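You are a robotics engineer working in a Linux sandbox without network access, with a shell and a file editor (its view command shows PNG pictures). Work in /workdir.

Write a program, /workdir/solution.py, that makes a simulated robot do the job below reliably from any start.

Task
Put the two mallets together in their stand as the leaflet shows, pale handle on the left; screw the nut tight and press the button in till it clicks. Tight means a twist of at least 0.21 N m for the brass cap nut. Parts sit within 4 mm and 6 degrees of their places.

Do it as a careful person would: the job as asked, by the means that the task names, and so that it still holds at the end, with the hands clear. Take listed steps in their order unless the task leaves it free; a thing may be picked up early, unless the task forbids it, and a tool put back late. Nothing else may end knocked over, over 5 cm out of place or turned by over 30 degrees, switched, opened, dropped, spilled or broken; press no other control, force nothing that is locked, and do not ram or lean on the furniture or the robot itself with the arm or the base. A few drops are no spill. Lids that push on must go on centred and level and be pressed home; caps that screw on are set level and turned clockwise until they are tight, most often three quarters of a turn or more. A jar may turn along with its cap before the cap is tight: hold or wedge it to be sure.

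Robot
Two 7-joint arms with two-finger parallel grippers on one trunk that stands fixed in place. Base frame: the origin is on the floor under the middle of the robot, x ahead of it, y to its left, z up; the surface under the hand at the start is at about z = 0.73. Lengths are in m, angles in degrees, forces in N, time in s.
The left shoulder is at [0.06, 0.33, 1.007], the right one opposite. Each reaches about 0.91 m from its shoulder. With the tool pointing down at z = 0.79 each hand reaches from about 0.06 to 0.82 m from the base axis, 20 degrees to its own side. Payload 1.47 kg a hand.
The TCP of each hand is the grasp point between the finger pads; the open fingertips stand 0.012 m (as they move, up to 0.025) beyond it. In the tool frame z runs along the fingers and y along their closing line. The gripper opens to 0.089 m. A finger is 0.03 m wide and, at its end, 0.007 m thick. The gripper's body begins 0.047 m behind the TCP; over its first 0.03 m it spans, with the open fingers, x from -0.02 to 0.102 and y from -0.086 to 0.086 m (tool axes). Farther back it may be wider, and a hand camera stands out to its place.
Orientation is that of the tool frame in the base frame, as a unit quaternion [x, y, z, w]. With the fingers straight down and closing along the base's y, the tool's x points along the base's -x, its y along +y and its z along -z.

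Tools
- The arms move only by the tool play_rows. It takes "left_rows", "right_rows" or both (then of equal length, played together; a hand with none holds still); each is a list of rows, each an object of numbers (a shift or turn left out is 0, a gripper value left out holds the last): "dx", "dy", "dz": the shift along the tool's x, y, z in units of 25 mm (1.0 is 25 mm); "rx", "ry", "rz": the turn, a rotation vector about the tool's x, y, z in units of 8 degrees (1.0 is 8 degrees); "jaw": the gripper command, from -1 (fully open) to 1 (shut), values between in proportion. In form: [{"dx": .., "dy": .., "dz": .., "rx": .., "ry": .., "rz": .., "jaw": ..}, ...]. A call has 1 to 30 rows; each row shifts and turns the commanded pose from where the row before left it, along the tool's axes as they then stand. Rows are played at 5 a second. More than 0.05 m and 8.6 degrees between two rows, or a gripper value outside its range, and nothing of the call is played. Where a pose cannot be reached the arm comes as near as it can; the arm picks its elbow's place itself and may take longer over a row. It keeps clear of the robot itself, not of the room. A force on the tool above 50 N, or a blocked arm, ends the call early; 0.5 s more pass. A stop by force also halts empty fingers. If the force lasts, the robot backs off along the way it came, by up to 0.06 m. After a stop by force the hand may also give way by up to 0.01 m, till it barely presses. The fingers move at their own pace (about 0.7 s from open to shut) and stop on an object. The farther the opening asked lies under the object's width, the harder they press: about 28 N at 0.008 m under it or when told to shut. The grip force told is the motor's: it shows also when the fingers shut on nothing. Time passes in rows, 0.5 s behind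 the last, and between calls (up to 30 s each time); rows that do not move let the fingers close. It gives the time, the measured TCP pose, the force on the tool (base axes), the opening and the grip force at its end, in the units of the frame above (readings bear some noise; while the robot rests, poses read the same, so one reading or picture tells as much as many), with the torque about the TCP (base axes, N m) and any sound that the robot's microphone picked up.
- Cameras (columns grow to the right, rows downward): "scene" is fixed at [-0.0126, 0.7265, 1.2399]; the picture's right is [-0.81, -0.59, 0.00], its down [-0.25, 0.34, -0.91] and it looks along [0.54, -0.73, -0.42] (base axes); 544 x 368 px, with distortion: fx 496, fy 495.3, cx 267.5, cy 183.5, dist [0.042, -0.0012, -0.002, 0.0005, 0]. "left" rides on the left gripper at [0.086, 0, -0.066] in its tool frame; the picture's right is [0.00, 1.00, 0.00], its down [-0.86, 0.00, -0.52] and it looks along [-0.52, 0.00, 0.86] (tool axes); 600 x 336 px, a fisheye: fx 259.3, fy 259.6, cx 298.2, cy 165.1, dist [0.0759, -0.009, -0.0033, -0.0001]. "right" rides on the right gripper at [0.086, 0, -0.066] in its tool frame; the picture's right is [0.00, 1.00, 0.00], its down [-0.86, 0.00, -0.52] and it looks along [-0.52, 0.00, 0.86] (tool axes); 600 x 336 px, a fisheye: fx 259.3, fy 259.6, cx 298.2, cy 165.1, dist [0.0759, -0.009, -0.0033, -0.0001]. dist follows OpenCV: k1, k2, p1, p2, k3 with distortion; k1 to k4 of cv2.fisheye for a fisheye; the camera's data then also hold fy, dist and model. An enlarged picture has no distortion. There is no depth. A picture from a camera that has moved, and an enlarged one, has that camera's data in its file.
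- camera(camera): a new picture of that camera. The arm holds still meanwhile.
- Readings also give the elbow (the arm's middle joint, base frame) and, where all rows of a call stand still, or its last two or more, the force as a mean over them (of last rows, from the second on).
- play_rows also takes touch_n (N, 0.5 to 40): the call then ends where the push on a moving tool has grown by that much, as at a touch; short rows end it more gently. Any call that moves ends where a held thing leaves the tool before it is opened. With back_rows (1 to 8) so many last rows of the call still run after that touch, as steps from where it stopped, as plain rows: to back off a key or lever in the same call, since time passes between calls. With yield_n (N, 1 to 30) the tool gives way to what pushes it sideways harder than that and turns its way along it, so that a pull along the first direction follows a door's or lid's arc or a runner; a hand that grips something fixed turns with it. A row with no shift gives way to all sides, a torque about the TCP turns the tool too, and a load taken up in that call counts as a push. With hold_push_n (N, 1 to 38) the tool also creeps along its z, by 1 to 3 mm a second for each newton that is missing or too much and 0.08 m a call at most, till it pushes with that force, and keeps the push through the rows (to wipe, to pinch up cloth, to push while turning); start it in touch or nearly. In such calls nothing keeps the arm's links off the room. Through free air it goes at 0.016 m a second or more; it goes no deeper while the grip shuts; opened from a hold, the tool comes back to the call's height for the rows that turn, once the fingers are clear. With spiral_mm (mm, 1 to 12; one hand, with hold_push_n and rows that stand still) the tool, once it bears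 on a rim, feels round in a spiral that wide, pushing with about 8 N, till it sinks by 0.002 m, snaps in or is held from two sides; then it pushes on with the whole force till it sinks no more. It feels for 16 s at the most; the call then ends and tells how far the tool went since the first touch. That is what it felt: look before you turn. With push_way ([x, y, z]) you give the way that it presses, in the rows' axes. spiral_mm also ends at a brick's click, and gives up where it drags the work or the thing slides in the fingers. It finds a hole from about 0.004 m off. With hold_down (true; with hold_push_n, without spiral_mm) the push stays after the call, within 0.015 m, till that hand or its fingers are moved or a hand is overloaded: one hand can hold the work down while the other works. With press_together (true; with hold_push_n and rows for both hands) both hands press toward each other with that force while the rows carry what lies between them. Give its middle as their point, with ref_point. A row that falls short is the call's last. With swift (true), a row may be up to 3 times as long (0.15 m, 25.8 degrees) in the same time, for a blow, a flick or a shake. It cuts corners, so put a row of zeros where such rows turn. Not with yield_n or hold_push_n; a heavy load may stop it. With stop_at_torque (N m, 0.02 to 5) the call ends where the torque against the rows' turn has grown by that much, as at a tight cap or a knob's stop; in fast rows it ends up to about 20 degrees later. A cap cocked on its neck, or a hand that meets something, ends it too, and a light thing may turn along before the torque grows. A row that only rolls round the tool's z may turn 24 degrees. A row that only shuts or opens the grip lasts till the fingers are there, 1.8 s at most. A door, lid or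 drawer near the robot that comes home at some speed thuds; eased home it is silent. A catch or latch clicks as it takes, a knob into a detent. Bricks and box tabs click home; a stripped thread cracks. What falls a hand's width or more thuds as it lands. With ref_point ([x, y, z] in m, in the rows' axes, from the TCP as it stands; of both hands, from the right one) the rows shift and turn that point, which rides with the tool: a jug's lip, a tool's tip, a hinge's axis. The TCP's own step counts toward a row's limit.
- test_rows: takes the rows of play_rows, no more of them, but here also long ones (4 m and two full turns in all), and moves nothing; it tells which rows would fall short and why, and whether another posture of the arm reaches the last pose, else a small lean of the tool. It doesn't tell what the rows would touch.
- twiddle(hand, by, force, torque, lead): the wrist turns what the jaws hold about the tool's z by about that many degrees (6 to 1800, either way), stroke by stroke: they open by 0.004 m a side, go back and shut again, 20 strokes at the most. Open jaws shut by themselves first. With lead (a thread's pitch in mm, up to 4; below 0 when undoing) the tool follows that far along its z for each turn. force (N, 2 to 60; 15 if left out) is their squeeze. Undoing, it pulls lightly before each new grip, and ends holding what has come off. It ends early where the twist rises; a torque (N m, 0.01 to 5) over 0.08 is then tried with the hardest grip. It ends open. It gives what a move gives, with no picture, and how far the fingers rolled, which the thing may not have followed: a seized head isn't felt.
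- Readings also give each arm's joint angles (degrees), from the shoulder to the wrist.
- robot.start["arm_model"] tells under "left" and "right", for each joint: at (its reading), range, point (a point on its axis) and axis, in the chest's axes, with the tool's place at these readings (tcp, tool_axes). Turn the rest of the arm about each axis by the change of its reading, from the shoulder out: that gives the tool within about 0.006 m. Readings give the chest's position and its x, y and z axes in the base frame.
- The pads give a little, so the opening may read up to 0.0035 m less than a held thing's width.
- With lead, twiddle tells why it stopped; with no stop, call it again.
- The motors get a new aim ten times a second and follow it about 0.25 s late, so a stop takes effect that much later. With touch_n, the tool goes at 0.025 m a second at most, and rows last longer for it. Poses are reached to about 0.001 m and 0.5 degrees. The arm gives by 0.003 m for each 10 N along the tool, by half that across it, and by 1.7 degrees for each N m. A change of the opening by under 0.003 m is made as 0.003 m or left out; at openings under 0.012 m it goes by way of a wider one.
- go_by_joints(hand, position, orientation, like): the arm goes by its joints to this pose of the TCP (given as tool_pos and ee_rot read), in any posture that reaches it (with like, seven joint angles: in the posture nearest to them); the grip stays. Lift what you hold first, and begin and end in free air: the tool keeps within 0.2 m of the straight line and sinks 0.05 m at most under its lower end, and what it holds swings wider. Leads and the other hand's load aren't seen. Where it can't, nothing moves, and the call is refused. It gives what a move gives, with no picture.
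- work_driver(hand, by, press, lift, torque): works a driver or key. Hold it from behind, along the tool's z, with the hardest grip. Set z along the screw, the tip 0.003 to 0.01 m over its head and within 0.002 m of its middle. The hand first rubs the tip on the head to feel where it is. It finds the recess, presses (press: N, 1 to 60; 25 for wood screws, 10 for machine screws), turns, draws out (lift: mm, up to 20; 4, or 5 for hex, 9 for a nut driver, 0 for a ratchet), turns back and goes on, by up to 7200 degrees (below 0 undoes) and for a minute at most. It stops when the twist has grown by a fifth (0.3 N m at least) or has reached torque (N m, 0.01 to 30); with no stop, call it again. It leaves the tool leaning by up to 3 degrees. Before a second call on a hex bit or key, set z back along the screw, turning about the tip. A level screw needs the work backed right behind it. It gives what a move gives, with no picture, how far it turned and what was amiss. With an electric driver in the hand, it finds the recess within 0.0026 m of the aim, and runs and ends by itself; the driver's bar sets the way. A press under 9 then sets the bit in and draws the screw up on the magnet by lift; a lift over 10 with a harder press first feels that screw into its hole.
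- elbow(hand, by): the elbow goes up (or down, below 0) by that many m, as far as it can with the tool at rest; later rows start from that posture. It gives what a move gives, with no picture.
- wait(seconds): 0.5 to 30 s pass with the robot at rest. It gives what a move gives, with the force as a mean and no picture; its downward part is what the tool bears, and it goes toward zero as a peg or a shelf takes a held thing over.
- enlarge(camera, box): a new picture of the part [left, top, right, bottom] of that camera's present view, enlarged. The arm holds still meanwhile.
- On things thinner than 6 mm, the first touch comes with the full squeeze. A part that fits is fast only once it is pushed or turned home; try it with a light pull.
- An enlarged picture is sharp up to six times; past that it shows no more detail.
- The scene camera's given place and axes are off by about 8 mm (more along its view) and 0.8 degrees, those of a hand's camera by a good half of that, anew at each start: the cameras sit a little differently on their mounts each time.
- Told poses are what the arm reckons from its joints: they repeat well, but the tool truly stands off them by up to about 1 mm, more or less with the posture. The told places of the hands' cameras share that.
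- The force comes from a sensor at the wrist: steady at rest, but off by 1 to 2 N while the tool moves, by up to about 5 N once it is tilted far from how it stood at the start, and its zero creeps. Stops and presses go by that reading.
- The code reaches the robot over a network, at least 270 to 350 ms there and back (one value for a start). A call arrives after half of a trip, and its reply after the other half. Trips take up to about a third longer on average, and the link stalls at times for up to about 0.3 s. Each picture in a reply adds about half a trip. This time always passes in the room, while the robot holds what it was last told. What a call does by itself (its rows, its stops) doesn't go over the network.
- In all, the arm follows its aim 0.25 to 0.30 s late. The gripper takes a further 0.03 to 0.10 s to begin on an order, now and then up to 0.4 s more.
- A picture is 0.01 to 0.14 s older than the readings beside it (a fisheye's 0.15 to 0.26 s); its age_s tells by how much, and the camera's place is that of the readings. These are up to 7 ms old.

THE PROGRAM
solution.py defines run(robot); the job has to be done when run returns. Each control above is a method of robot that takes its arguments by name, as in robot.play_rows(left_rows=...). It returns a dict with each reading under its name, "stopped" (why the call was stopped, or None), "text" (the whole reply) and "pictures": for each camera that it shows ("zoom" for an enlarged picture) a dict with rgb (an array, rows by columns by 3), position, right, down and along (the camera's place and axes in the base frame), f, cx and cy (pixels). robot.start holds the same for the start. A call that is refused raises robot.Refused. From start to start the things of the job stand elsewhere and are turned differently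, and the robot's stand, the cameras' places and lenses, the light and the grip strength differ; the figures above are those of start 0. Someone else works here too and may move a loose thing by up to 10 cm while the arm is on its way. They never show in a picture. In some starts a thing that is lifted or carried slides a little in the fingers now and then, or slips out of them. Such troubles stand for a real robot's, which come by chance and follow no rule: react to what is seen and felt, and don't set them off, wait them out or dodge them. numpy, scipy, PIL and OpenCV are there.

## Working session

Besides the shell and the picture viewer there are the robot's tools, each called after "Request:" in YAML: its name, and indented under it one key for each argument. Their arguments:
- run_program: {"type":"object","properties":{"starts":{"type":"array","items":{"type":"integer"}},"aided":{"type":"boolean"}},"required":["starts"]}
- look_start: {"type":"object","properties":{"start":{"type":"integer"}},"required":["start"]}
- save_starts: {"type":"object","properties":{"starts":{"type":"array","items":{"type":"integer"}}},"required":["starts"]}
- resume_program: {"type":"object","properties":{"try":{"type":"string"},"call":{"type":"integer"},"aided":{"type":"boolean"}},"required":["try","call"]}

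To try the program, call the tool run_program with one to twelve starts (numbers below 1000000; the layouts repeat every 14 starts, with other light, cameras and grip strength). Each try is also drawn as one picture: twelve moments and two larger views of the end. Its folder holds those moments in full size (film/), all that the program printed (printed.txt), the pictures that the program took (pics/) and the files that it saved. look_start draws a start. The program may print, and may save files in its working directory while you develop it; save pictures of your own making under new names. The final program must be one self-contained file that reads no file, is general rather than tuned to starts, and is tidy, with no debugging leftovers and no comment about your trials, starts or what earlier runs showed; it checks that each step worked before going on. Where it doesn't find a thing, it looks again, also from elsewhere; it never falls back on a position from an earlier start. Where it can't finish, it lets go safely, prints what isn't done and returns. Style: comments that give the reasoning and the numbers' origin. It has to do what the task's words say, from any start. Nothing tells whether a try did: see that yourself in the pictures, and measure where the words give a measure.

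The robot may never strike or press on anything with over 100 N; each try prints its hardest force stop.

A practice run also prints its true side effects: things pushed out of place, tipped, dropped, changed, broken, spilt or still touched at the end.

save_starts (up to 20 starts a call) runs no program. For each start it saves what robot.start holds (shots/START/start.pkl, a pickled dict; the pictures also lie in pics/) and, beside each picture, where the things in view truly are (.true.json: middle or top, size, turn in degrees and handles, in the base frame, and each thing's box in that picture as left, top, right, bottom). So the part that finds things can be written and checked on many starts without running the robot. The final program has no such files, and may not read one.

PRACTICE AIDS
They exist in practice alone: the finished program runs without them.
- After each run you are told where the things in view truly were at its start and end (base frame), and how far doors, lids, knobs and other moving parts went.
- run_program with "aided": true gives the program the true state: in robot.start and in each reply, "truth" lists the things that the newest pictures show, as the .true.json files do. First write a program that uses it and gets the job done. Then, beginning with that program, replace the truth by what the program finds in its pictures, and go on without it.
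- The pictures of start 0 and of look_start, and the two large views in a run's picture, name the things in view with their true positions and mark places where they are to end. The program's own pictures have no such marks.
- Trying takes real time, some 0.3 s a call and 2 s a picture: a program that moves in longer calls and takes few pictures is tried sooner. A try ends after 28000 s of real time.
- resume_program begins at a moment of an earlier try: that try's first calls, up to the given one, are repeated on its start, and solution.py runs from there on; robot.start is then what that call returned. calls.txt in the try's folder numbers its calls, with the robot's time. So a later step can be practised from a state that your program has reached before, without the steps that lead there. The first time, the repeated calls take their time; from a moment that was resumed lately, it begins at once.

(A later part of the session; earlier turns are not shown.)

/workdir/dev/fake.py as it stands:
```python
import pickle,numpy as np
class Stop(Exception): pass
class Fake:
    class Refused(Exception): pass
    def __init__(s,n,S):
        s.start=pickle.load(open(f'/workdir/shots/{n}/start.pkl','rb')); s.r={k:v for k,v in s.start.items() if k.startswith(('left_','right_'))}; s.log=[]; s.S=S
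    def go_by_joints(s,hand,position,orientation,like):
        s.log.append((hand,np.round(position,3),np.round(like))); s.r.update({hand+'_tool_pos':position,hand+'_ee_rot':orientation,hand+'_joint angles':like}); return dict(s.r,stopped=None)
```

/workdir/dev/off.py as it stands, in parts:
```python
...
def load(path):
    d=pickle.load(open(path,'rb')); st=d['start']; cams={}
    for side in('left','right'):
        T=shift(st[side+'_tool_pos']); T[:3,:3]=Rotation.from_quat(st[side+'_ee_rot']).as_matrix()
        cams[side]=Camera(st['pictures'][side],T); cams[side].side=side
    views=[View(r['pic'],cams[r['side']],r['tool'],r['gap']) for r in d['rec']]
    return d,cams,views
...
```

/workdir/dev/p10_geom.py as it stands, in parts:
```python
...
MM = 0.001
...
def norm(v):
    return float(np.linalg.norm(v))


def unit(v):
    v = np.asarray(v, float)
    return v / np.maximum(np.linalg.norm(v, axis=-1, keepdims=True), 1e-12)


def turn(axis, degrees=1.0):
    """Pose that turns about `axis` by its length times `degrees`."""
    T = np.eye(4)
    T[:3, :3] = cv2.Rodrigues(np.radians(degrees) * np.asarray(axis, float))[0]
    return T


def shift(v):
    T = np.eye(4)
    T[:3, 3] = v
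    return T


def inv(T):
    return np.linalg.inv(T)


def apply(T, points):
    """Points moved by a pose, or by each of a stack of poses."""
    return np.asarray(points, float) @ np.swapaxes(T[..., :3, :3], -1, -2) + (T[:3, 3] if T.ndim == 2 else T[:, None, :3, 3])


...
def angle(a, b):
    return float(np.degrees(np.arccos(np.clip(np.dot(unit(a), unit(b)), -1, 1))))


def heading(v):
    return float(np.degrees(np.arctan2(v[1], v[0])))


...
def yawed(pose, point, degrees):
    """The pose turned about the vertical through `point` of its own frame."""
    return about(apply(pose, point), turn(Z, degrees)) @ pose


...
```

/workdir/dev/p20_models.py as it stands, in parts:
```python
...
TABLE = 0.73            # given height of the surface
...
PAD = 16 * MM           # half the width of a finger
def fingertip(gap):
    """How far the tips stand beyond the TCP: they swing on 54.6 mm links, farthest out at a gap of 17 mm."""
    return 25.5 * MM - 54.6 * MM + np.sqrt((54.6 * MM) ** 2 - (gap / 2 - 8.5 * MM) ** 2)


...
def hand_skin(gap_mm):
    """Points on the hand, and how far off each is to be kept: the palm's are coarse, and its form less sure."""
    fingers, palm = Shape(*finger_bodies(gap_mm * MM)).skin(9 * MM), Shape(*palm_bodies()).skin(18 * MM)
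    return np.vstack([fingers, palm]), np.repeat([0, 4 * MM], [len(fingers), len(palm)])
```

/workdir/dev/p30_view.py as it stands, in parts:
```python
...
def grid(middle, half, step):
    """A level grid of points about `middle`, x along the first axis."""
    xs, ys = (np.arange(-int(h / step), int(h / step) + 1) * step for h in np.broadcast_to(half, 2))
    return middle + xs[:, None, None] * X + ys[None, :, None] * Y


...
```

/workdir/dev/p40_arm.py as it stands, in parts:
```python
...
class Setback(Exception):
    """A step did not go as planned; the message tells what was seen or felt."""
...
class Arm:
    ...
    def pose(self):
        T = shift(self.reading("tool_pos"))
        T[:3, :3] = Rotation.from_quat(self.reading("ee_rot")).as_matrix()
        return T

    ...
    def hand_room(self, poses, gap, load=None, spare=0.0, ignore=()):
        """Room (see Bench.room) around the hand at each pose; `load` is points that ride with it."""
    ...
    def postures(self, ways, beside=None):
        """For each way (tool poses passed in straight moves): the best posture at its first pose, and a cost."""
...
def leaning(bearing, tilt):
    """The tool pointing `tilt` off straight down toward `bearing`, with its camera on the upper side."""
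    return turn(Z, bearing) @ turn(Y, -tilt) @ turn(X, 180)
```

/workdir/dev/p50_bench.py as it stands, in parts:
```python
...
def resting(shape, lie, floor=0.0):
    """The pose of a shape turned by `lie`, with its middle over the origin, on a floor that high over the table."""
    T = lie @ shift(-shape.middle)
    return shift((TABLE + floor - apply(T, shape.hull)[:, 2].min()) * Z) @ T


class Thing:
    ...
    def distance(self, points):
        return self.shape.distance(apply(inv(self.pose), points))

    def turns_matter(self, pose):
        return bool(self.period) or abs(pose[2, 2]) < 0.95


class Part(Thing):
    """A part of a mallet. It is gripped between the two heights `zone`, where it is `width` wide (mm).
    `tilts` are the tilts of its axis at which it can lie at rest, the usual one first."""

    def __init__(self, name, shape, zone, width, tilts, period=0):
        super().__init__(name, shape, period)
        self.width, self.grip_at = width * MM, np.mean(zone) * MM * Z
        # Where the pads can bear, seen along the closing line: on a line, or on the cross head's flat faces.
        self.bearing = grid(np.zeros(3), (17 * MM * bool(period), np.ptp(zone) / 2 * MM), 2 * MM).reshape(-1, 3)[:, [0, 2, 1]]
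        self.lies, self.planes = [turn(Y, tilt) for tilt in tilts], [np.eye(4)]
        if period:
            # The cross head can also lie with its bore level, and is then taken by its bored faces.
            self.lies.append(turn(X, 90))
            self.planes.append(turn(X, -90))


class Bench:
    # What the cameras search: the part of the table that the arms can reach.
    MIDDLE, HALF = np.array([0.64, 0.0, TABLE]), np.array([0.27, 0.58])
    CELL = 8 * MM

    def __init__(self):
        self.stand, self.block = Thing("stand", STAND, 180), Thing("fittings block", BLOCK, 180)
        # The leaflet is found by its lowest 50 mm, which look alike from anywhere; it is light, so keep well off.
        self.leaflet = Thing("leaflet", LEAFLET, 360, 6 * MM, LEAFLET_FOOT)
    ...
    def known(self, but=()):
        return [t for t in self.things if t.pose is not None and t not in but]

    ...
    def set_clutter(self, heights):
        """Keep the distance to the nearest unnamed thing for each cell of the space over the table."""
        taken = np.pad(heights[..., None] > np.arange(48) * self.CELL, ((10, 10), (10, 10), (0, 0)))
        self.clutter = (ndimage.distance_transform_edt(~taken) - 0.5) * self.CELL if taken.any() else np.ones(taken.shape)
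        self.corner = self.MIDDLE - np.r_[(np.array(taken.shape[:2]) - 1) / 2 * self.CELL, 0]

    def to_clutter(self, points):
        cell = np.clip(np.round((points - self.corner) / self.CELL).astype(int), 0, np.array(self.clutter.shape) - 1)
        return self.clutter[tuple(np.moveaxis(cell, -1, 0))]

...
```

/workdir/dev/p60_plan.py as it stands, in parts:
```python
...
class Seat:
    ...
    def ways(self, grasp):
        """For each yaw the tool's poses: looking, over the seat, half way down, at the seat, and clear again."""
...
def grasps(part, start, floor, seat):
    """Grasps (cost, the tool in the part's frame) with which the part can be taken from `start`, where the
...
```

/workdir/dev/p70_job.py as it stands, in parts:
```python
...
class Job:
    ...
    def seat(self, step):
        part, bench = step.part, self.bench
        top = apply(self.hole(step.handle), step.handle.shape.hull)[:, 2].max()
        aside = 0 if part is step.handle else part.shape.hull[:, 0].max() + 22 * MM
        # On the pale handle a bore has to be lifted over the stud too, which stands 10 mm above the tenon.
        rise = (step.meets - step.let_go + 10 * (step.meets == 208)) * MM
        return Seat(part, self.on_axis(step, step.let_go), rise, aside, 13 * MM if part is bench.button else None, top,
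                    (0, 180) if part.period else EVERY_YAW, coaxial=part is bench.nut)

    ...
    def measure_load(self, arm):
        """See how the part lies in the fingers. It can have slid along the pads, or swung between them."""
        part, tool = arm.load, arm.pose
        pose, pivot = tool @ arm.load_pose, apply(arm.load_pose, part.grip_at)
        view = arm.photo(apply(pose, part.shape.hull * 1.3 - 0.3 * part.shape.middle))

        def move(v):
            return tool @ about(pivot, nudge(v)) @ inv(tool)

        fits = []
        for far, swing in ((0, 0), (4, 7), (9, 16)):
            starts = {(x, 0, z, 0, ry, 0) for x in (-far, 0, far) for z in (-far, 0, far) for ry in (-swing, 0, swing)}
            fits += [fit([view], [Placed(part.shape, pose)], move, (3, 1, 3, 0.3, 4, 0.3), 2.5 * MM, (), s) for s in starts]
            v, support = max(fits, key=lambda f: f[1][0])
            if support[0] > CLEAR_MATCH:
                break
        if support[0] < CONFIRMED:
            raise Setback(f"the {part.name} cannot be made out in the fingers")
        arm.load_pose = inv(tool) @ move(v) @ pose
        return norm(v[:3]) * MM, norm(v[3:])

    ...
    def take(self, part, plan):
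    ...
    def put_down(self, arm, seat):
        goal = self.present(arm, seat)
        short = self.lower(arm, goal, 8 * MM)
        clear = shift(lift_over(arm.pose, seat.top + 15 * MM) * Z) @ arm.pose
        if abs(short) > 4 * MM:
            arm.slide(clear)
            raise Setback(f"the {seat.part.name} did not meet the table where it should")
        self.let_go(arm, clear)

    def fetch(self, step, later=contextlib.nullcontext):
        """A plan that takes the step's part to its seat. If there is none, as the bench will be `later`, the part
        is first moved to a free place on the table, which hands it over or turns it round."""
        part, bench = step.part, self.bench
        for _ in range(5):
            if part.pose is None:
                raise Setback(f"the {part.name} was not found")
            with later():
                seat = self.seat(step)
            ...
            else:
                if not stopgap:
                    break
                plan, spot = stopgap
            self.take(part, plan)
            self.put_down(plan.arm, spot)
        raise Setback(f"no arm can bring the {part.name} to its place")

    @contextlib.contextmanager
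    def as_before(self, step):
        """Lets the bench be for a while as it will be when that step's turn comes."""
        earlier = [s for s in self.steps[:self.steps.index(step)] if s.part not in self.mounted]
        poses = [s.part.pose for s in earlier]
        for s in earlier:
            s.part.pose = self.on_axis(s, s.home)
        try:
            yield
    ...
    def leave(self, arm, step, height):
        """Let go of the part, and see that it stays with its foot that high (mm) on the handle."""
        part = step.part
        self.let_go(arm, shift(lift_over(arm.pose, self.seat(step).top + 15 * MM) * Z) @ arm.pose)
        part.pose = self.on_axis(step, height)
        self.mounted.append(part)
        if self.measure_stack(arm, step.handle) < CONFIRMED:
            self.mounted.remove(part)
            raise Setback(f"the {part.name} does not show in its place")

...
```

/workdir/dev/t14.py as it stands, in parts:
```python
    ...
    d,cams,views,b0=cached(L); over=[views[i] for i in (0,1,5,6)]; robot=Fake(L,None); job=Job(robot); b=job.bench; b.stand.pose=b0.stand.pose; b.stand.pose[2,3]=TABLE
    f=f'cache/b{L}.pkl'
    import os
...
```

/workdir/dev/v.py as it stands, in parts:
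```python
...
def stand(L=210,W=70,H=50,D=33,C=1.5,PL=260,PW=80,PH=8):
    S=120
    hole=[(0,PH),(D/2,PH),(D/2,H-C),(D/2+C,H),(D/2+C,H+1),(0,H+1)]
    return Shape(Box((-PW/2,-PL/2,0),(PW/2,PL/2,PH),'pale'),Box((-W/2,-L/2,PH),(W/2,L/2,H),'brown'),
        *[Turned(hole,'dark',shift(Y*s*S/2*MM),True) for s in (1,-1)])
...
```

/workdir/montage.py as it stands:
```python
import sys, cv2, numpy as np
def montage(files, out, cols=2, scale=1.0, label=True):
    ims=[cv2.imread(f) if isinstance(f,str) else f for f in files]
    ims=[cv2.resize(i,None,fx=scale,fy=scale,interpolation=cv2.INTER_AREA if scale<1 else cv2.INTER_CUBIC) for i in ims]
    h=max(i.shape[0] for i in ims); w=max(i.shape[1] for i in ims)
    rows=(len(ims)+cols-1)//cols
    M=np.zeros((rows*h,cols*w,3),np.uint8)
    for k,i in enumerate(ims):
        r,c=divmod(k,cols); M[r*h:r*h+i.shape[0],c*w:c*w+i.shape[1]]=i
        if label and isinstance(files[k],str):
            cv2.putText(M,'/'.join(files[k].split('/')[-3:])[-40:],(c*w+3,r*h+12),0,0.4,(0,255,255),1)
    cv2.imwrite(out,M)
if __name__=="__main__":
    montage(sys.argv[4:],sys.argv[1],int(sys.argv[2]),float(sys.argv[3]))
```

```bash
cd /workdir/dev; cat > t15.py <<'EOF'
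from off import *
from fake import Fake
L=12; robot=Fake(L,None); job=Job(robot); b=job.bench; P,b.clutter,b.bare=pickle.load(open(f'cache/b{L}.pkl','rb'))
for t,p in zip(b.things,P): t.pose=p
a=job.left
for z in (0.96,0.98,0.99,1.0,1.01,1.02):
    xs=np.arange(0.68,0.78,0.002); ways=[[shift([x,0.229,z])@leaning(0,0)] for x in xs]
    b2=a.bench; a.bench=Bench(); a.bench.set_clutter(np.zeros(b.bare.shape)); a.bench.stand.pose=shift([2,0,TABLE])
    q,c=a.postures(ways); a.bench=b2; print(z,xs[np.isfinite(c)].max(),np.degrees(q[np.isfinite(c)][-1]).round())
st=job.steps[6]
with job.as_before(st):
    seat=job.seat(st); part=st.part
    for cost,g in grasps(part,part.pose,TABLE,seat):
        c=apply(inv(g),part.grip_at)*1000
        if abs(c[0])>5: continue
        out=[]
        for arm in job.arms:
            tools=np.array([yawed(part.pose,part.shape.middle,y)@g for y in (0,180)]); ways=np.repeat(tools[:,None],4,1); ways[...,2,3]+=np.array([1,.6,.3,0])*0.07
            w2=seat.ways(g)
            out.append((arm.side,'pickIK',np.isfinite(arm.postures(ways)[1]).astype(int),'room',arm.hand_room(ways[:,-1],0.06,ignore=[part]).round(1),'placeIK',np.isfinite(arm.postures(w2)[1]).astype(int),arm.hand_room(w2.reshape(-1,4,4),0.06,ignore=[part]).reshape(2,-1).min(1).round(1)))
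        print(round(angle(-g[:3,2],Z)),'v' if g[2,0]<-.1 else '^',*[' '.join(map(str,o)) for o in out],sep=' | ')
print(b.leaflet.pose[:3,3],part.pose[:3,3],heading(part.pose[:3,0]))
EOF
OMP_NUM_THREADS=1 python3 t15.py
```

```text
0.96 0.7400000000000001 [ 8. 54. -0. 38.  0. 88.  8.]
0.98 0.7320000000000001 [ 9. 51. -0. 39.  0. 90.  9.]
0.99 0.7280000000000001 [ 9. 50. -0. 40.  0. 91.  9.]
1.0 0.7240000000000001 [ 9. 49. -0. 40.  0. 92.  9.]
1.01 0.7200000000000001 [ 9. 48. -0. 39.  0. 93.  9.]
1.02 0.7160000000000001 [ 9. 47. -0. 39.  0. 94.  9.]
0 | ^ | left pickIK [0 0] room [1. 1.] placeIK [0 0] [1.  0.3] | right pickIK [0 0] room [1. 1.] placeIK [0 0] [1.  0.3]
0 | ^ | left pickIK [0 0] room [1. 1.] placeIK [0 0] [0.2 1. ] | right pickIK [0 0] room [1. 1.] placeIK [0 0] [0.2 1. ]
15 | ^ | left pickIK [0 0] room [1. 1.] placeIK [0 1] [1. 1.] | right pickIK [0 0] room [1. 1.] placeIK [0 0] [1. 1.]
30 | ^ | left pickIK [0 0] room [1. 1.] placeIK [0 1] [ 1.  -0.6] | right pickIK [0 0] room [1. 1.] placeIK [0 0] [ 1.  -0.6]
15 | v | left pickIK [0 0] room [1. 1.] placeIK [0 0] [ 1.  -1.3] | right pickIK [0 0] room [1. 1.] placeIK [0 0] [ 1.  -1.3]
30 | v | left pickIK [0 0] room [1. 1.] placeIK [0 1] [ 1.  -2.3] | right pickIK [0 0] room [1. 1.] placeIK [0 0] [ 1.  -2.3]
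[0.8746 0.1945 0.73  ] [ 0.8368 -0.1534  0.7304] 142.7521099080202
```

```bash
cd /workdir/dev; python3 - <<'EOF'
s=open('p50_bench.py').read()
i=s.index('class Part(Thing):'); j=s.index('class Bench:')
s=s[:i]+'''class Part(Thing):
    """A part of a mallet. It is gripped between the two heights `zone`, where it is `width` wide (mm).
    `tilts` are the tilts of its axis at which it can lie at rest, the usual one first."""

    def __init__(self, name, shape, zone, width, tilts, period=0):
        super().__init__(name, shape, period)
        self.width, self.lies = width * MM, [turn(Y, tilt) for tilt in tilts]
        # A hold is a frame with y along the closing line, the half sizes (x, z) of what the pads can bear on,
        # and whether it is a slanted one: round a lying cylinder, for places at the edge of the arms' reach.
        middle, half, slants = shift(np.mean(zone) * MM * Z), np.ptp(zone) / 2 * MM, (-30, -15, 15, 30)
        if period:
            # The cross head can also lie with its bore level, and is then taken by its bored faces.
            self.lies.append(turn(X, 90))
            self.holds = [(middle @ turn(X, roll), (half, half), False) for roll in (0, -90)]
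            self.holds += [(middle @ shift(41 * MM * X) @ turn(X, roll + slant), (8 * MM, 0), True)
                           for roll in (0, -90) for slant in slants]
        else:
            self.holds = [(middle @ turn(Z, slant), (0, half), bool(slant)) for slant in (0, *slants)]


'''+s[j:]
open('p50_bench.py','w').write(s)
EOF
cat > p60_plan.py <<'EOF'


# ---------------------------------------------------------------------------
# Choosing grasps. Costs are in one rough unit: 1 is a slight drawback, AWKWARD is worth a detour.
# ---------------------------------------------------------------------------
EVERY_YAW = np.arange(0, 360, 15)
CLEARANCE = 2 * MM      # of the fingertips over what a part stands on: twice the error of the told poses
OPENING = 14 * MM       # beyond a part's width, on the way to it and from it
HOVER = 12 * MM         # of a part's foot over what it is to go on
AWKWARD = 5.5

Plan = namedtuple("Plan", "cost arm grasp way posture")


def tip_corners(gap):
    return np.array([(x, y, fingertip(gap)) for x in (-PAD, PAD) for y in (-gap / 2 - 7 * MM, gap / 2 + 7 * MM)])


def lift_over(tool, height):
    """How far the tool has to rise for its fingertips to be at that height."""
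    return max(height - apply(tool, tip_corners(30 * MM))[:, 2].min(), 0)


def alike_yaws(part, pose):
    """The turns about the vertical after which the part looks the same."""
    return (0, 180) if part.period else (0,) if part.turns_matter(pose) else EVERY_YAW


class Seat:
    """A place for a part, with its `pose` there.

    The part meets its host `rise` above that, and is first held `aside` so that the host shows. The fingers
    stay above the part's height `floor`, and leave by way of the height `top`. Where it has to be `exact`,
    slanted holds are not good enough."""

    def __init__(self, part, pose, rise=0.0, aside=0.0, floor=None, top=0.0, exact=False, coaxial=False):
        heights = apply(pose, part.shape.hull)[:, 2]
        self.part, self.pose, self.rise, self.aside, self.exact, self.coaxial = part, pose, rise, aside, exact, coaxial
        self.floor, self.top = heights.min() if floor is None else pose[2, 3] + floor, max(heights.max(), top)
        self.goals = np.array([yawed(pose, part.shape.middle, yaw) for yaw in alike_yaws(part, pose)])

    def ways(self, grasp):
        """For each yaw the tool's poses: looking, over the seat, half way down, at the seat, and clear again."""
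        tools = self.goals @ grasp
        ways = np.repeat(tools[:, None], 5, 1)
        ways[..., 2, 3] += np.r_[np.array([1, 1, 0.5, 0]) * (self.rise + HOVER), lift_over(tools[0], self.top + 5 * MM)]
        # Whatever lies toward the camera's side of the load is not hidden by the fingers.
        ways[:, 0, :3, 3] -= self.aside * unit((tools[:, :3, 0] + tools[:, :3, 2] * np.sign(tools[:, 2:3, 0])) * [1, 1, 0])
        return ways


def grasps(part, start, floor, seat):
    """Grasps (cost, the tool in the part's frame) with which the part can be taken from `start`, where the
    fingers have to stay above the height `floor`, and be put at the seat."""
    ups = np.array([start[2, :3], seat.pose[2, :3]])
    floors = np.array([floor - start[2, 3], seat.floor - seat.pose[2, 3]]) + CLEARANCE
    tip, (skin, berths) = fingertip(part.width), hand_skin(round(part.width / MM) + 1)
    corners = np.vstack([tip_corners(part.width), tip_corners(part.width + OPENING)])
    # Where the middle of the hold may lie between the pads.
    spots = np.array([(x, 0, z) for x in np.arange(-14, 15) * MM for z in tip - np.arange(-2, 32) * MM])
    found = []
    for (frame, half, slanted), pitch, roll in itertools.product(part.holds, range(-60, 181, 15), (0, 180)):
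        R = (frame @ leaning(0, pitch) @ turn(Z, roll))[:3, :3]
        tilts, askew = np.array([angle(-R[:, 2], up) for up in ups]), np.abs(ups @ R[:, 1])
        if slanted:
            possible = not seat.exact and 0.1 < askew[0] and askew.max() < 0.55
        else:
            # Negative pitches would only repeat the others, turned by half a turn.
            possible = pitch >= 0 and askew.max() < 0.3
        if not possible or tilts[0] > 70 or tilts[1] > 92 or (seat.coaxial and pitch):
            continue
        # A grip is the better, the more of the hold lies well inside the pads, which are 36 mm long.
        bearing = grid(np.zeros(3), half, 2 * MM).reshape(-1, 3)[:, [0, 2, 1]] @ frame[:3, :3].T @ R
        x, _, z = np.moveaxis(spots[:, None] + bearing, -1, 0)
        hold = np.clip(np.min([PAD - np.abs(x), tip - z, z - tip + 36 * MM], 0) / (8 * MM), 0, 1).mean(1)
        origins = frame[:3, 3] - spots @ R.T
        hold[(origins @ ups.T + (corners @ R.T @ ups.T).min(0) < floors).any(1)] = -1
        if seat.coaxial:
            hold[np.abs(spots[:, 0]) > 0.5 * MM] = -1
        # With the camera underneath, the pictures are taken at a grazing angle.
        cost = 2 * max(0, -(ups @ R[:, 0]).min()) + (tilts[0] / 50) ** 2 + 1.5 * slanted + 2 * askew[0]
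        # Where room is short, a grip near one edge of the pads may still be possible.
        chosen = {}
        for side in (0, 1, -1):
            liking = hold - 2 * np.abs(spots[:, 0]) + 2 * spots[:, 2] + side * 30 * spots[:, 0]
            while hold[i := liking.argmax()] > 0.12 and liking[i] > -1 and i not in chosen:
                grasp = shift(origins[i])
                grasp[:3, :3] = R
                if (part.shape.distance(apply(grasp, skin)) > 1.5 * berths - 0.5 * MM).all():
                    chosen[i] = (cost + 3 * (1 - hold[i]) + 0.8 * abs(side), grasp)
                else:
                    # The part would touch the hand itself: try 4 mm nearer the tips.
                    liking[spots[:, 2] < spots[i, 2] + 4 * MM] = -2
        found += chosen.values()
    return sorted(found, key=lambda f: f[0])


def best_way(arm, ways, gap, extra=0.0, ignore=(), beside=None):
    """The way that suits the arm best and leaves the hand room: (cost, index, posture at its start)."""
    q, costs = arm.postures(ways, beside)
    costs = costs + extra
    alive = np.flatnonzero(np.isfinite(costs))
    if len(alive):
        room = arm.hand_room(ways[alive].reshape(-1, 4, 4), gap, ignore=ignore).reshape(len(alive), -1).min(1)
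        costs[alive] = np.where(room < 0, np.inf, costs[alive] + 2 * (1 - room))
    return costs.min(), costs.argmin(), q[costs.argmin()]


def best_placing(arm, seat, grasp, extra=0.0, beside=None):
    """As best_way, for a seat; the load needs room too where it is held aside."""
    part, ways = seat.part, seat.ways(grasp)
    free = arm.bench.room(apply(ways[:, 0] @ inv(grasp), part.shape.hull), 0, [part]) >= 0
    return best_way(arm, ways, part.width + OPENING, np.where(free, extra, np.inf), [part], beside)


def takings(arms, start, seat):
    """Plans to take the seat's part from the pose `start`, with grasps that suit the seat, the best grasps first."""
    bench, part = arms[0].bench, seat.part
    points = apply(start, part.shape.hull)
    holder = bench.holder(points)
    # The fingers' height over the block is seen to by grasps().
    ignore = [part, holder] if holder is bench.block else [part]
    for (cost, grasp), arm in itertools.product(grasps(part, start, points[:, 2].min() if holder else TABLE, seat), arms):
        # The fingers come straight down, from so high that the camera has the whole part in view.
        tools = np.array([yawed(start, part.shape.middle, yaw) @ grasp for yaw in alike_yaws(part, start)])
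        ways = np.repeat(tools[:, None], 4, 1)
        ways[..., 2, 3] += np.array([1, 0.6, 0.3, 0]) * max(60 * MM, lift_over(tools[0], points[:, 2].max() + 25 * MM))
        taking, i, posture = best_way(arm, ways, part.width + OPENING, ignore=ignore)
        if np.isfinite(taking):
            yield Plan(cost + taking, arm, grasp, ways[i], posture)


def best_plan(plans, seat, enough=6):
    """The best of the first few plans that also get the part to the seat; one of infinite cost if none does."""
    whole = (plan._replace(cost=plan.cost + best_placing(plan.arm, seat, plan.grasp)[0]) for plan in plans)
    return min(itertools.islice((plan for plan in whole if np.isfinite(plan.cost)), enough),
               key=lambda plan: plan.cost, default=Plan(np.inf, None, None, None, None))


def free_spots(bench, arms, part, count=4):
    """Bare places on the table, the roomiest and the handiest for both arms first."""
    cells = grid(bench.MIDDLE, bench.HALF, bench.CELL)
    room = np.min([bench.to_clutter(cells + 10 * MM * Z)] + [t.distance(cells + 10 * MM * Z) for t in bench.known([part])], 0)
    bare = ndimage.distance_transform_edt(np.pad(bench.bare, 1))[1:-1, 1:-1] * bench.CELL
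    # A tool that points straight down reaches 0.7 m from the shoulder; near the stand or behind it, it is hemmed in.
    reach = np.max([np.linalg.norm((cells - arm.chain.points[0])[..., :2], axis=2) for arm in arms], 0)
    cost = (2 * np.maximum(part.shape.radius + 0.05 - np.minimum(room, bare), 0) + np.maximum(reach - 0.62, 0)
            + np.maximum(0.1 - bench.stand.distance(cells), 0) + 0.3 * (cells[..., 0] > bench.stand.middle[0]))
    cost[np.minimum(room, bare) < part.shape.radius + 12 * MM] = np.inf
    spots = []
    while len(spots) < count and np.isfinite(cost.min()):
        spots.append(cells[np.unravel_index(cost.argmin(), cost.shape)] * [1, 1, 0])
        cost[np.linalg.norm((cells - spots[-1])[..., :2], axis=2) < 0.05] = np.inf
    return spots
EOF
python3 - <<'EOF'
s=open('p70_job.py').read()
i=s.index('    def fetch(self'); j=s.index('    @contextlib.contextmanager')
s=s[:i]+'''    def detour(self, part, seat, later, limit):
        """A plan and a spot on the table for the part, from where it gets to the seat at a cost under `limit`.
        Failing that, one where it at least lies the better way up."""
        now, stopgap = np.argmax([lie[2, :3] @ part.pose[2, :3] for lie in part.lies]), None
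        spots = free_spots(self.bench, self.arms, part)
        for k, lie in enumerate(part.lies):
            rest = resting(part.shape, lie)
            plans = list(itertools.islice(takings(self.arms, part.pose, Seat(part, rest)), 10))
            yaws = range(0, part.period or 360, 45) if part.turns_matter(lie) else [0]
            for spot, yaw in itertools.product(spots if plans else (), yaws):
                there = Seat(part, shift(spot) @ turn(Z, yaw) @ rest)
                plan = best_plan(plans, there, 4)
                if plan.cost < limit:
                    with later():
                        if best_plan(takings(self.arms, there.pose, seat), seat, 2).cost < min(limit, AWKWARD):
                            return plan, there
                    if k < now and not stopgap:
                        stopgap = plan, there
        return stopgap

    def fetch(self, step, later=contextlib.nullcontext):
        """A plan that takes the step's part to its seat. If there is no good one, as the bench will be `later`,
        the part is first moved to a free place on the table, which hands it over or turns it round."""
        part = step.part
        for _ in range(5):
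            if part.pose is None:
                raise Setback(f"the {part.name} was not found")
            with later():
                seat = self.seat(step)
                plan = best_plan(takings(self.arms, part.pose, seat), seat)
            move = plan.cost > AWKWARD and self.detour(part, seat, later, plan.cost - 1)
            if not move:
                break
            self.take(part, move[0])
            self.put_down(move[0].arm, move[1])
        if move or not np.isfinite(plan.cost):
            raise Setback(f"no arm can bring the {part.name} to its place")
        return plan

'''+s[j:]
s=s.replace('''rise, aside, 13 * MM if part is bench.button else None, top,
                    (0, 180) if part.period else EVERY_YAW, coaxial=part is bench.nut)''','''rise, aside, 7 * MM if part is bench.button else None, top,
                    exact=True, coaxial=part is bench.nut)''')
s=s.replace("pose, pivot = tool @ arm.load_pose, apply(arm.load_pose, part.grip_at)","pose, pivot = tool @ arm.load_pose, (fingertip(part.width) - 8 * MM) * Z")
s=s.replace("lift_over(arm.pose, seat.top + 15 * MM)","lift_over(arm.pose, seat.top + 30 * MM)").replace("lift_over(arm.pose, self.seat(step).top + 15 * MM)","lift_over(arm.pose, self.seat(step).top + 25 * MM)")
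open('p70_job.py','w').write(s)
s=open('t14.py').read()
s=s.replace("c=apply(inv(g),part.grip_at)*1000","c=apply(inv(g),part.holds[0][0][:3,3])*1000").replace("{'v' if","{'/%.0f'%np.degrees(np.arcsin(g[2,1])) if abs(g[2,1])>.1 else ''}{'v' if")
open('t14.py','w').write(s)
EOF
export OMP_NUM_THREADS=1; (python3 t14.py 0 1 5 6 7 > /tmp/a.txt 2>&1 & python3 t14.py 8 11 12 > /tmp/b.txt 2>&1; wait); cat /tmp/a.txt /tmp/b.txt
```

```text
L0 pal l90(0,17)c1.6 bro l90(0,17)c1.6 fir r45(-12,22)c4.2 sec r0(0,21)c2.1 dar l0(-0,4)c0.3 [cap n r0(-0,22)c1.8-> [0.46 0.06]] cap l0(-0,22)c1.8 cro r15(0,7)c2.2 but r0(0,17)c1.7 21s
L1 pal l90(0,17)c1.6 bro l90(0,17)c1.6 fir l45(-12,22)c4.1 sec l0(0,21)c2.1 dar l0(-0,4)c0.3 [cap n r0(-0,22)c1.8-> [0.46 0.11]] cap l0(-0,22)c1.9 cro r15(0,7)c4.4 but r0(0,17)c2.0 24s
L5 [dark  l15(-0,4)c0.7-> [0.54 0.06]] pal l90(0,17)c1.6 bro l90(0,17)c1.4 fir r45(-12,22)c4.3 sec r15(-8,22)c2.3 dar l15(-0,4)c0.5 [cap n r0(0,22)c1.8-> [0.51 0.02]] cap l0(0,22)c2.3 cro r15(0,7)c2.3 but r0(0,17)c2.1 24s
L6 [butto r0(8,13)c1.7-> [0.51 0.02]] pal l90(0,17)c1.8 bro l90(0,17)c1.8 fir r45(-12,22)c4.3 sec r15(-8,22)c2.4 dar l15(-0,4)c0.4 [cap n r0(0,22)c1.8-> [0.51 0.09]] cap l0(0,22)c2.3 cro r15(0,7)c2.4 but r0(0,17)c2.1 28s
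L7 [butto r0(8,13)c1.9-> [0.46 0.06]] pal l90(0,17)c1.5 bro l90(0,17)c1.5 fir l45(-12,22)c4.1 sec l0(0,21)c2.0 dar l15(-0,4)c0.3 cap l0(-0,22)c1.9 cro r15(0,7)c2.3 but l0(0,17)c1.6 25s
L8 pal l90(0,17)c1.6 bro l90(0,17)c1.6 fir l45(-12,22)c4.2 sec l0(0,21)c2.2 dar l15(-0,4)c1.6 cap l0(-0,22)c1.9 cro r45(0,13)c2.8 but l0(0,17)c1.6 24s
L11 [cross r15/-15(-41,16)c2.6-> [0.54 0.07]] pal l90(0,17)c1.6 bro l90(0,17)c1.6 fir r45(-12,22)c4.2 sec l0(0,21)c2.2 dar l30(0,4)c0.7 cap l0(0,22)c1.9 cro r30(-0,9)c2.8 but l15(-6,19)c2.1 26s
L12 pal l90(0,17)c1.6 bro l90(0,17)c1.5 fir l45(-12,22)c4.4 sec l15(-8,22)c2.4 dar l15(-0,4)c0.5 !!no arm can bring the cap nut to its place cro r60(-0,16)c4.4 but r30(-10,19)c2.8 34s
```

```bash
cd /workdir/dev; wc -l p[0-9][0-9]_*.py; cat /workdir/mk.sh; cat /workdir/pr.sh; cat p10_geom.py p20_models.py
```

```text
  211 p10_geom.py
   85 p20_models.py
  263 p30_view.py
  294 p40_arm.py
  257 p50_bench.py
  154 p60_plan.py
  412 p70_job.py
 1676 total
#!/bin/bash
cd /workdir/dev; cat p[0-9][0-9]_*.py "$@" > ../solution.py; python3 -m py_compile ../solution.py
#!/bin/bash
d=$(ls -d /workdir/runs/${1:-}* | tail -1); sed -e 's/\(left\|right\) joints allow a turn about the tool.s z of: \[[^]]*\]//g' -e 's/; the commanded pose now lies on the row.s line, as far along as the tool got//' $d/printed.txt
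import contextlib
import functools
import itertools
from collections import namedtuple

import cv2
import numpy as np
from scipy import ndimage
from scipy.optimize import least_squares
from scipy.sparse.csgraph import shortest_path
from scipy.spatial import cKDTree
from scipy.spatial.transform import Rotation

# ---------------------------------------------------------------------------
# Geometry. A pose is a 4 x 4 matrix in the base frame; lengths are in metres.
# ---------------------------------------------------------------------------
MM = 0.001
X, Y, Z = np.eye(3)


def norm(v):
    return float(np.linalg.norm(v))


def unit(v):
    v = np.asarray(v, float)
    return v / np.maximum(np.linalg.norm(v, axis=-1, keepdims=True), 1e-12)


def turn(axis, degrees=1.0):
    """Pose that turns about `axis` by its length times `degrees`."""
    T = np.eye(4)
    T[:3, :3] = cv2.Rodrigues(np.radians(degrees) * np.asarray(axis, float))[0]
    return T


def shift(v):
    T = np.eye(4)
    T[:3, 3] = v
    return T


def inv(T):
    return np.linalg.inv(T)


def apply(T, points):
    """Points moved by a pose, or by each of a stack of poses."""
    return np.asarray(points, float) @ np.swapaxes(T[..., :3, :3], -1, -2) + (T[:3, 3] if T.ndim == 2 else T[:, None, :3, 3])


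def nudge(v):
    """Pose from three shifts (mm) and three turns (degrees)."""
    return shift(np.asarray(v[:3]) * MM) @ turn(v[3:6])


def rotvec(T):
    """The turn of a pose as a rotation vector in degrees."""
    return np.degrees(Rotation.from_matrix(T[:3, :3]).as_rotvec())


def angle(a, b):
    return float(np.degrees(np.arccos(np.clip(np.dot(unit(a), unit(b)), -1, 1))))


def heading(v):
    return float(np.degrees(np.arctan2(v[1], v[0])))


def wrap(degrees, period=360.0):
    return (degrees + period / 2) % period - period / 2


def align(a, b):
    """The smallest turn that takes direction a to direction b."""
    axis = np.cross(a, b)
    return turn(unit(axis) if norm(axis) > 1e-9 else X, angle(a, b))


def about(point, T):
    """The turn T made about `point` instead of the origin."""
    return shift(point) @ T @ shift(-np.asarray(point))


def yawed(pose, point, degrees):
    """The pose turned about the vertical through `point` of its own frame."""
    return about(apply(pose, point), turn(Z, degrees)) @ pose


def blend(A, B, s):
    """The pose a share s of the way from A to B: straight, and turning evenly."""
    T = A @ turn(rotvec(inv(A) @ B), s)
    T[:3, 3] = A[:3, 3] + s * (B[:3, 3] - A[:3, 3])
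    return T


# ---------------------------------------------------------------------------
# Shapes: boxes and turned bodies. They serve to predict edges in pictures and
# to keep the hands clear of things.
# ---------------------------------------------------------------------------
class Box:
    def __init__(self, low, high, stuff=None, frame=np.eye(4)):
        low, high = np.array(low) * MM, np.array(high) * MM
        self.frame, self.half = frame @ shift((low + high) / 2), (high - low) / 2
        self.back, self.stuff, self.hole = inv(self.frame), stuff, False

    def distance(self, p):
        """Signed distance from points in the box's own frame; negative inside."""
        d = np.abs(p) - self.half
        return np.linalg.norm(np.maximum(d, 0), axis=-1) + np.minimum(d.max(-1), 0)

    def edges(self, eye, step):
        for i in range(3):
            j, k = (i + 1) % 3, (i + 2) % 3
            n = max(2, int(2 * self.half[i] / step))
            for a, b in ((1, 1), (1, -1), (-1, 1), (-1, -1)):
                if a * eye[j] > self.half[j] or b * eye[k] > self.half[k]:
                    p = np.zeros((n, 3))
                    p[:, i] = ((np.arange(n) + 0.5) / n * 2 - 1) * self.half[i]
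                    p[:, j], p[:, k] = a * self.half[j], b * self.half[k]
                    yield p, np.tile(np.eye(3)[i], (n, 1))

    def skin(self, step):
        lines = [np.linspace(-h, h, int(np.ceil(2 * h / step)) + 1) for h in self.half]
        points = np.stack(np.meshgrid(*lines), -1).reshape(-1, 3)
        return points[self.distance(points) > -1e-9]


class Turned:
    """A body of revolution about z, from (radius, height) pairs that run from foot to top."""

    def __init__(self, profile, stuff=None, frame=np.eye(4), hole=False):
        self.r, self.z = np.array(profile, float).T * MM
        self.frame, self.back, self.stuff, self.hole = frame, inv(frame), stuff, hole
        self.normals = unit(np.c_[np.diff(self.z), -np.diff(self.r)]) * (-1 if hole else 1)

    def distance(self, p):
        rim = self.r > 0
        side = np.hypot(p[..., 0], p[..., 1]) - np.interp(p[..., 2], self.z[rim], self.r[rim])
        end = np.maximum(self.z[0] - p[..., 2], p[..., 2] - self.z[-1])
        return np.hypot(np.maximum(side, 0), np.maximum(end, 0)) + np.minimum(np.maximum(side, end), 0)

    def edges(self, eye, step):
        rho, toward = np.hypot(eye[0], eye[1]) + 1e-9, np.arctan2(eye[1], eye[0])
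        for i in range(1, len(self.r) - 1):
            # A circle shows where the profile has a corner, or where the surface turns out of sight.
            n = max(8, int(2 * np.pi * self.r[i] / step))
            phi = np.arange(n) * 2 * np.pi / n
            below, above = (m[0] * (rho * np.cos(phi - toward) - self.r[i]) + m[1] * (eye[2] - self.z[i]) > 0
                            for m in self.normals[i - 1:i + 1])
            corner = self.normals[i - 1] @ self.normals[i] < np.cos(np.radians(35))
            phi = phi[self.hole | (below != above) | (corner & below)]
            c, s = np.cos(phi), np.sin(phi)
            yield np.c_[self.r[i] * c, self.r[i] * s, self.z[i] + 0 * c], np.c_[-s, c, 0 * c]
        for i, (out, up) in enumerate(self.normals):
            # The two lines along which the line of sight grazes a cone.
            cosine = (self.r[i] - up * (eye[2] - self.z[i]) / out) / rho if out > 0.05 else 2
            if abs(cosine) < 1:
                for phi in toward + np.array([-1, 1]) * np.arccos(cosine):
                    a, b = (np.array([self.r[k] * np.cos(phi), self.r[k] * np.sin(phi), self.z[k]])
                            for k in (i, i + 1))
                    n = max(1, round(norm(b - a) / step))
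                    yield a + np.outer((np.arange(n) + 0.5) / n, b - a), np.tile(unit(b - a), (n, 1))

    def skin(self, step):
        run = np.r_[0, np.cumsum(np.hypot(np.diff(self.r), np.diff(self.z)))]
        corners = run[1:-1][(self.normals[1:] * self.normals[:-1]).sum(1) < np.cos(np.radians(35))]
        rings = []
        for s in np.r_[np.arange(0, run[-1], step), corners, run[-1]]:
            r, z = np.interp(s, run, self.r), np.interp(s, run, self.z)
            phi = np.linspace(0, 2 * np.pi, 4 * int(np.pi * r / 2 / step + 1), endpoint=False)
            rings.append(np.c_[r * np.cos(phi), r * np.sin(phi), z + 0 * phi])
        return np.vstack(rings)


class Shape:
    """The union of some bodies, less those that are holes."""

    def __init__(self, *bodies):
        self.bodies = bodies
        self.hull = self.skin(8 * MM)
        self.middle = (self.hull.min(0) + self.hull.max(0)) / 2
        self.radius = np.linalg.norm(self.hull - self.middle, axis=1).max()

    def distance(self, points, holes=False):
        d = np.min([b.distance(apply(b.back, points)) for b in self.bodies if not b.hole], axis=0)
        for b in self.bodies:
            if b.hole and holes:
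                d = np.maximum(d, -b.distance(apply(b.back, points)))
        return d

    def in_sight(self, points, eye):
        """Which points the shape does not hide from the eye itself."""
        along = np.geomspace(0.8 * MM, 2 * self.radius, 28)[:, None, None] * unit(eye - points)
        return self.distance(points + along, holes=True).min(0) > -0.15 * MM

    def edges(self, eye, step):
        """Visible edge points about `step` apart, with their tangents."""
        found = [(apply(b.frame, p), t @ b.frame[:3, :3].T)
                 for b in self.bodies for p, t in b.edges(apply(b.back, eye), step)]
        points, tangents = (np.vstack(a) for a in zip(*found))
        keep = (np.abs(self.distance(points, holes=True)) < 0.3 * MM) & self.in_sight(points, eye)
        return points[keep], tangents[keep]

    def skin(self, step, stuff=None):
        """Points about `step` apart on the outside of all bodies, or of those made of `stuff`."""
        points = np.vstack([apply(b.frame, b.skin(step)) for b in self.bodies if not b.hole and stuff in (None, b.stuff)])
        return points[self.distance(points, holes=True) < 0.5 * MM]


Placed = namedtuple("Placed", "shape pose")


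# ---------------------------------------------------------------------------
# The kit and the hand. Sizes are in mm, measured in enlarged pictures.
# ---------------------------------------------------------------------------
TABLE = 0.73            # given height of the surface
HOLE_FLOOR, STAND_TOP, HOLE_SPACING = 7.6 * MM, 50 * MM, 120 * MM
BLOCK_TOP, CRADLE_RISE = 20 * MM, 11.5 * MM


def bore(radius, foot, top, chamfer, frame=np.eye(4)):
    """A hole from `foot` to `top`, with a chamfered mouth."""
    return Turned([(0, foot), (radius, foot), (radius, top - chamfer), (radius + chamfer, top),
                   (radius + chamfer, top + 1), (0, top + 1)], frame=frame, hole=True)


def handle(length, stuff):
    return Turned([(0, 0), (11, 0), (15.2, 2.1), (16, 5.6), (16, 48), (15.4, 60), (13.7, 72), (12.4, 82), (12.1, 89),
                   (12.6, 96), (13.9, 103.5), (16, 109.5), (16, 120), (11, 120), (11, length - 0.8),
                   (10.2, length), (0, length)], stuff)


def cheek(side):
    """One of the cross head's two round ends."""
    return Turned([(0, 19.8), (19, 19.8), (17.4, 23.5), (22.4, 32.5), (22.4, 49.2), (20.5, 53.1), (0, 53.1)],
                  "pale", shift(23 * MM * Z) @ turn(Y, 90 * side))


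STAND = Shape(Box((-35, -105, 7.6), (35, 105, 50), "brown"), Box((-39.8, -129.7, 0), (39.8, 129.7, 7.6), "pale"),
              *[bore(16.5, 7.6, 50, 1.8, shift(side * HOLE_SPACING / 2 * Y)) for side in (1, -1)])
# The leaflet's origin is the middle of its lower edge; it leans back along x, on a strut.
LEAFLET = Shape(Box((0, -210, 0), (25, 210, 297), "card", turn(Y, 27)))
LEAFLET_FOOT = Shape(Box((0, -210, 0), (2, 210, 50), "card", turn(Y, 27)))
# The wall behind the bench, the shelf on it with its load, and the shelf's brackets, all from the stand's foot
# and with 15 mm to spare.
WALL_AND_SHELF = [Box((345, -2000, 0), (900, 2000, 2000)), Box((60, -2000, 490), (400, -180, 620)),
                  Box((200, -2000, 390), (400, -280, 500))]
BLOCK = Shape(Box((-95, -30, 0), (95, 30, 20), "pale"))
# The half of the cradle that lies under one handle, in that handle's frame.
CRADLE = Shape(Box((5, -36, 20), (27, 36, 120)))
PALE_HANDLE = Shape(handle(208, "pale"), Turned([(0, 208), (3.9, 208), (3.9, 218), (0, 218)]))
BROWN_HANDLE = Shape(handle(180, "brown"), bore(5.2, 165, 180, 0.8))
FERRULE = Shape(Turned([(0, 0), (15.2, 0), (16, 0.8), (16, 13.2), (15.2, 14), (0, 14)], "brass"), bore(11.2, -1, 14, 1))
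DARK_HEAD = Shape(Turned([(0, 0), (20.8, 0), (22.8, 3), (27.5, 68.4), (26.5, 73), (20, 74.3), (12, 75), (0, 75)], "dark"),
                  bore(11.2, -1, 75, 0.8))
CROSS_HEAD = Shape(Box((-19.8, -23, 0), (19.8, 23, 46), "pale"), cheek(1), cheek(-1), bore(11.2, -1, 46, 0.8))
NUT = Shape(Turned([(0, 0), (15, 0), (15, 10.5), (12.7, 12.3), (10.5, 13.9), (7.5, 15.5), (3.7, 16.7), (0, 17.1)], "brass"))
BUTTON = Shape(Turned([(0, 0), (4.9, 0), (4.9, 13), (13.9, 13), (13.9, 21.3), (13.2, 22.8), (11.4, 24), (6.9, 24.7), (0, 25)],
                      "dark"))

FULL_GAP = 0.089
PAD = 16 * MM           # half the width of a finger


def fingertip(gap):
    """How far the tips stand beyond the TCP: they swing on 54.6 mm links, farthest out at a gap of 17 mm."""
    return 25.5 * MM - 54.6 * MM + np.sqrt((54.6 * MM) ** 2 - (gap / 2 - 8.5 * MM) ** 2)


def finger_bodies(gap):
    """Each finger's tip, its pad and its three links, in the tool frame."""
    h, tip = gap / 2 / MM, fingertip(gap) / MM
    knuckle, elbow = np.array([0, h + 9, tip - 44]), np.array([0, 45 + 0.74 * h, -38 - 0.93 * h])
    links = ((knuckle, elbow, 16), (elbow, np.array([0, 35, -85]), 8), (knuckle, np.array([0, 15, -66]), 14))
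    bodies = []
    for side in (np.eye(4), turn(Z, 180)):
        bodies += [Box((-16, h, tip - 9), (16, h + 7, tip), frame=side),
                   Box((-16, h, tip - 46), (16, h + 14, tip - 9), frame=side)]
        bodies += [Box((-width, -8, -5), (width, 8, norm(b - a) + 5), frame=side @ shift(a * MM) @ align(Z, b - a))
                   for a, b, width in links]
    return bodies


def palm_bodies():
    """The gripper's body, its flange, its plug box, the hand camera and the camera's bracket."""
    return [Box((-22, -50, -100), (22, 50, -46)), Box((-38, -50, -185), (38, 50, -100)),
            Box((-58, -20, -120), (-22, 20, -82)), Box((74, -18, -102), (110, 18, -66)),
            Box((30, -12, -135), (92, 12, -95))]


@functools.cache
def hand_skin(gap_mm):
    """Points on the hand, and how far off each is to be kept: the palm's are coarse, and its form less sure."""
    fingers, palm = Shape(*finger_bodies(gap_mm * MM)).skin(9 * MM), Shape(*palm_bodies()).skin(18 * MM)
    return np.vstack([fingers, palm]), np.repeat([0, 4 * MM], [len(fingers), len(palm)])
```

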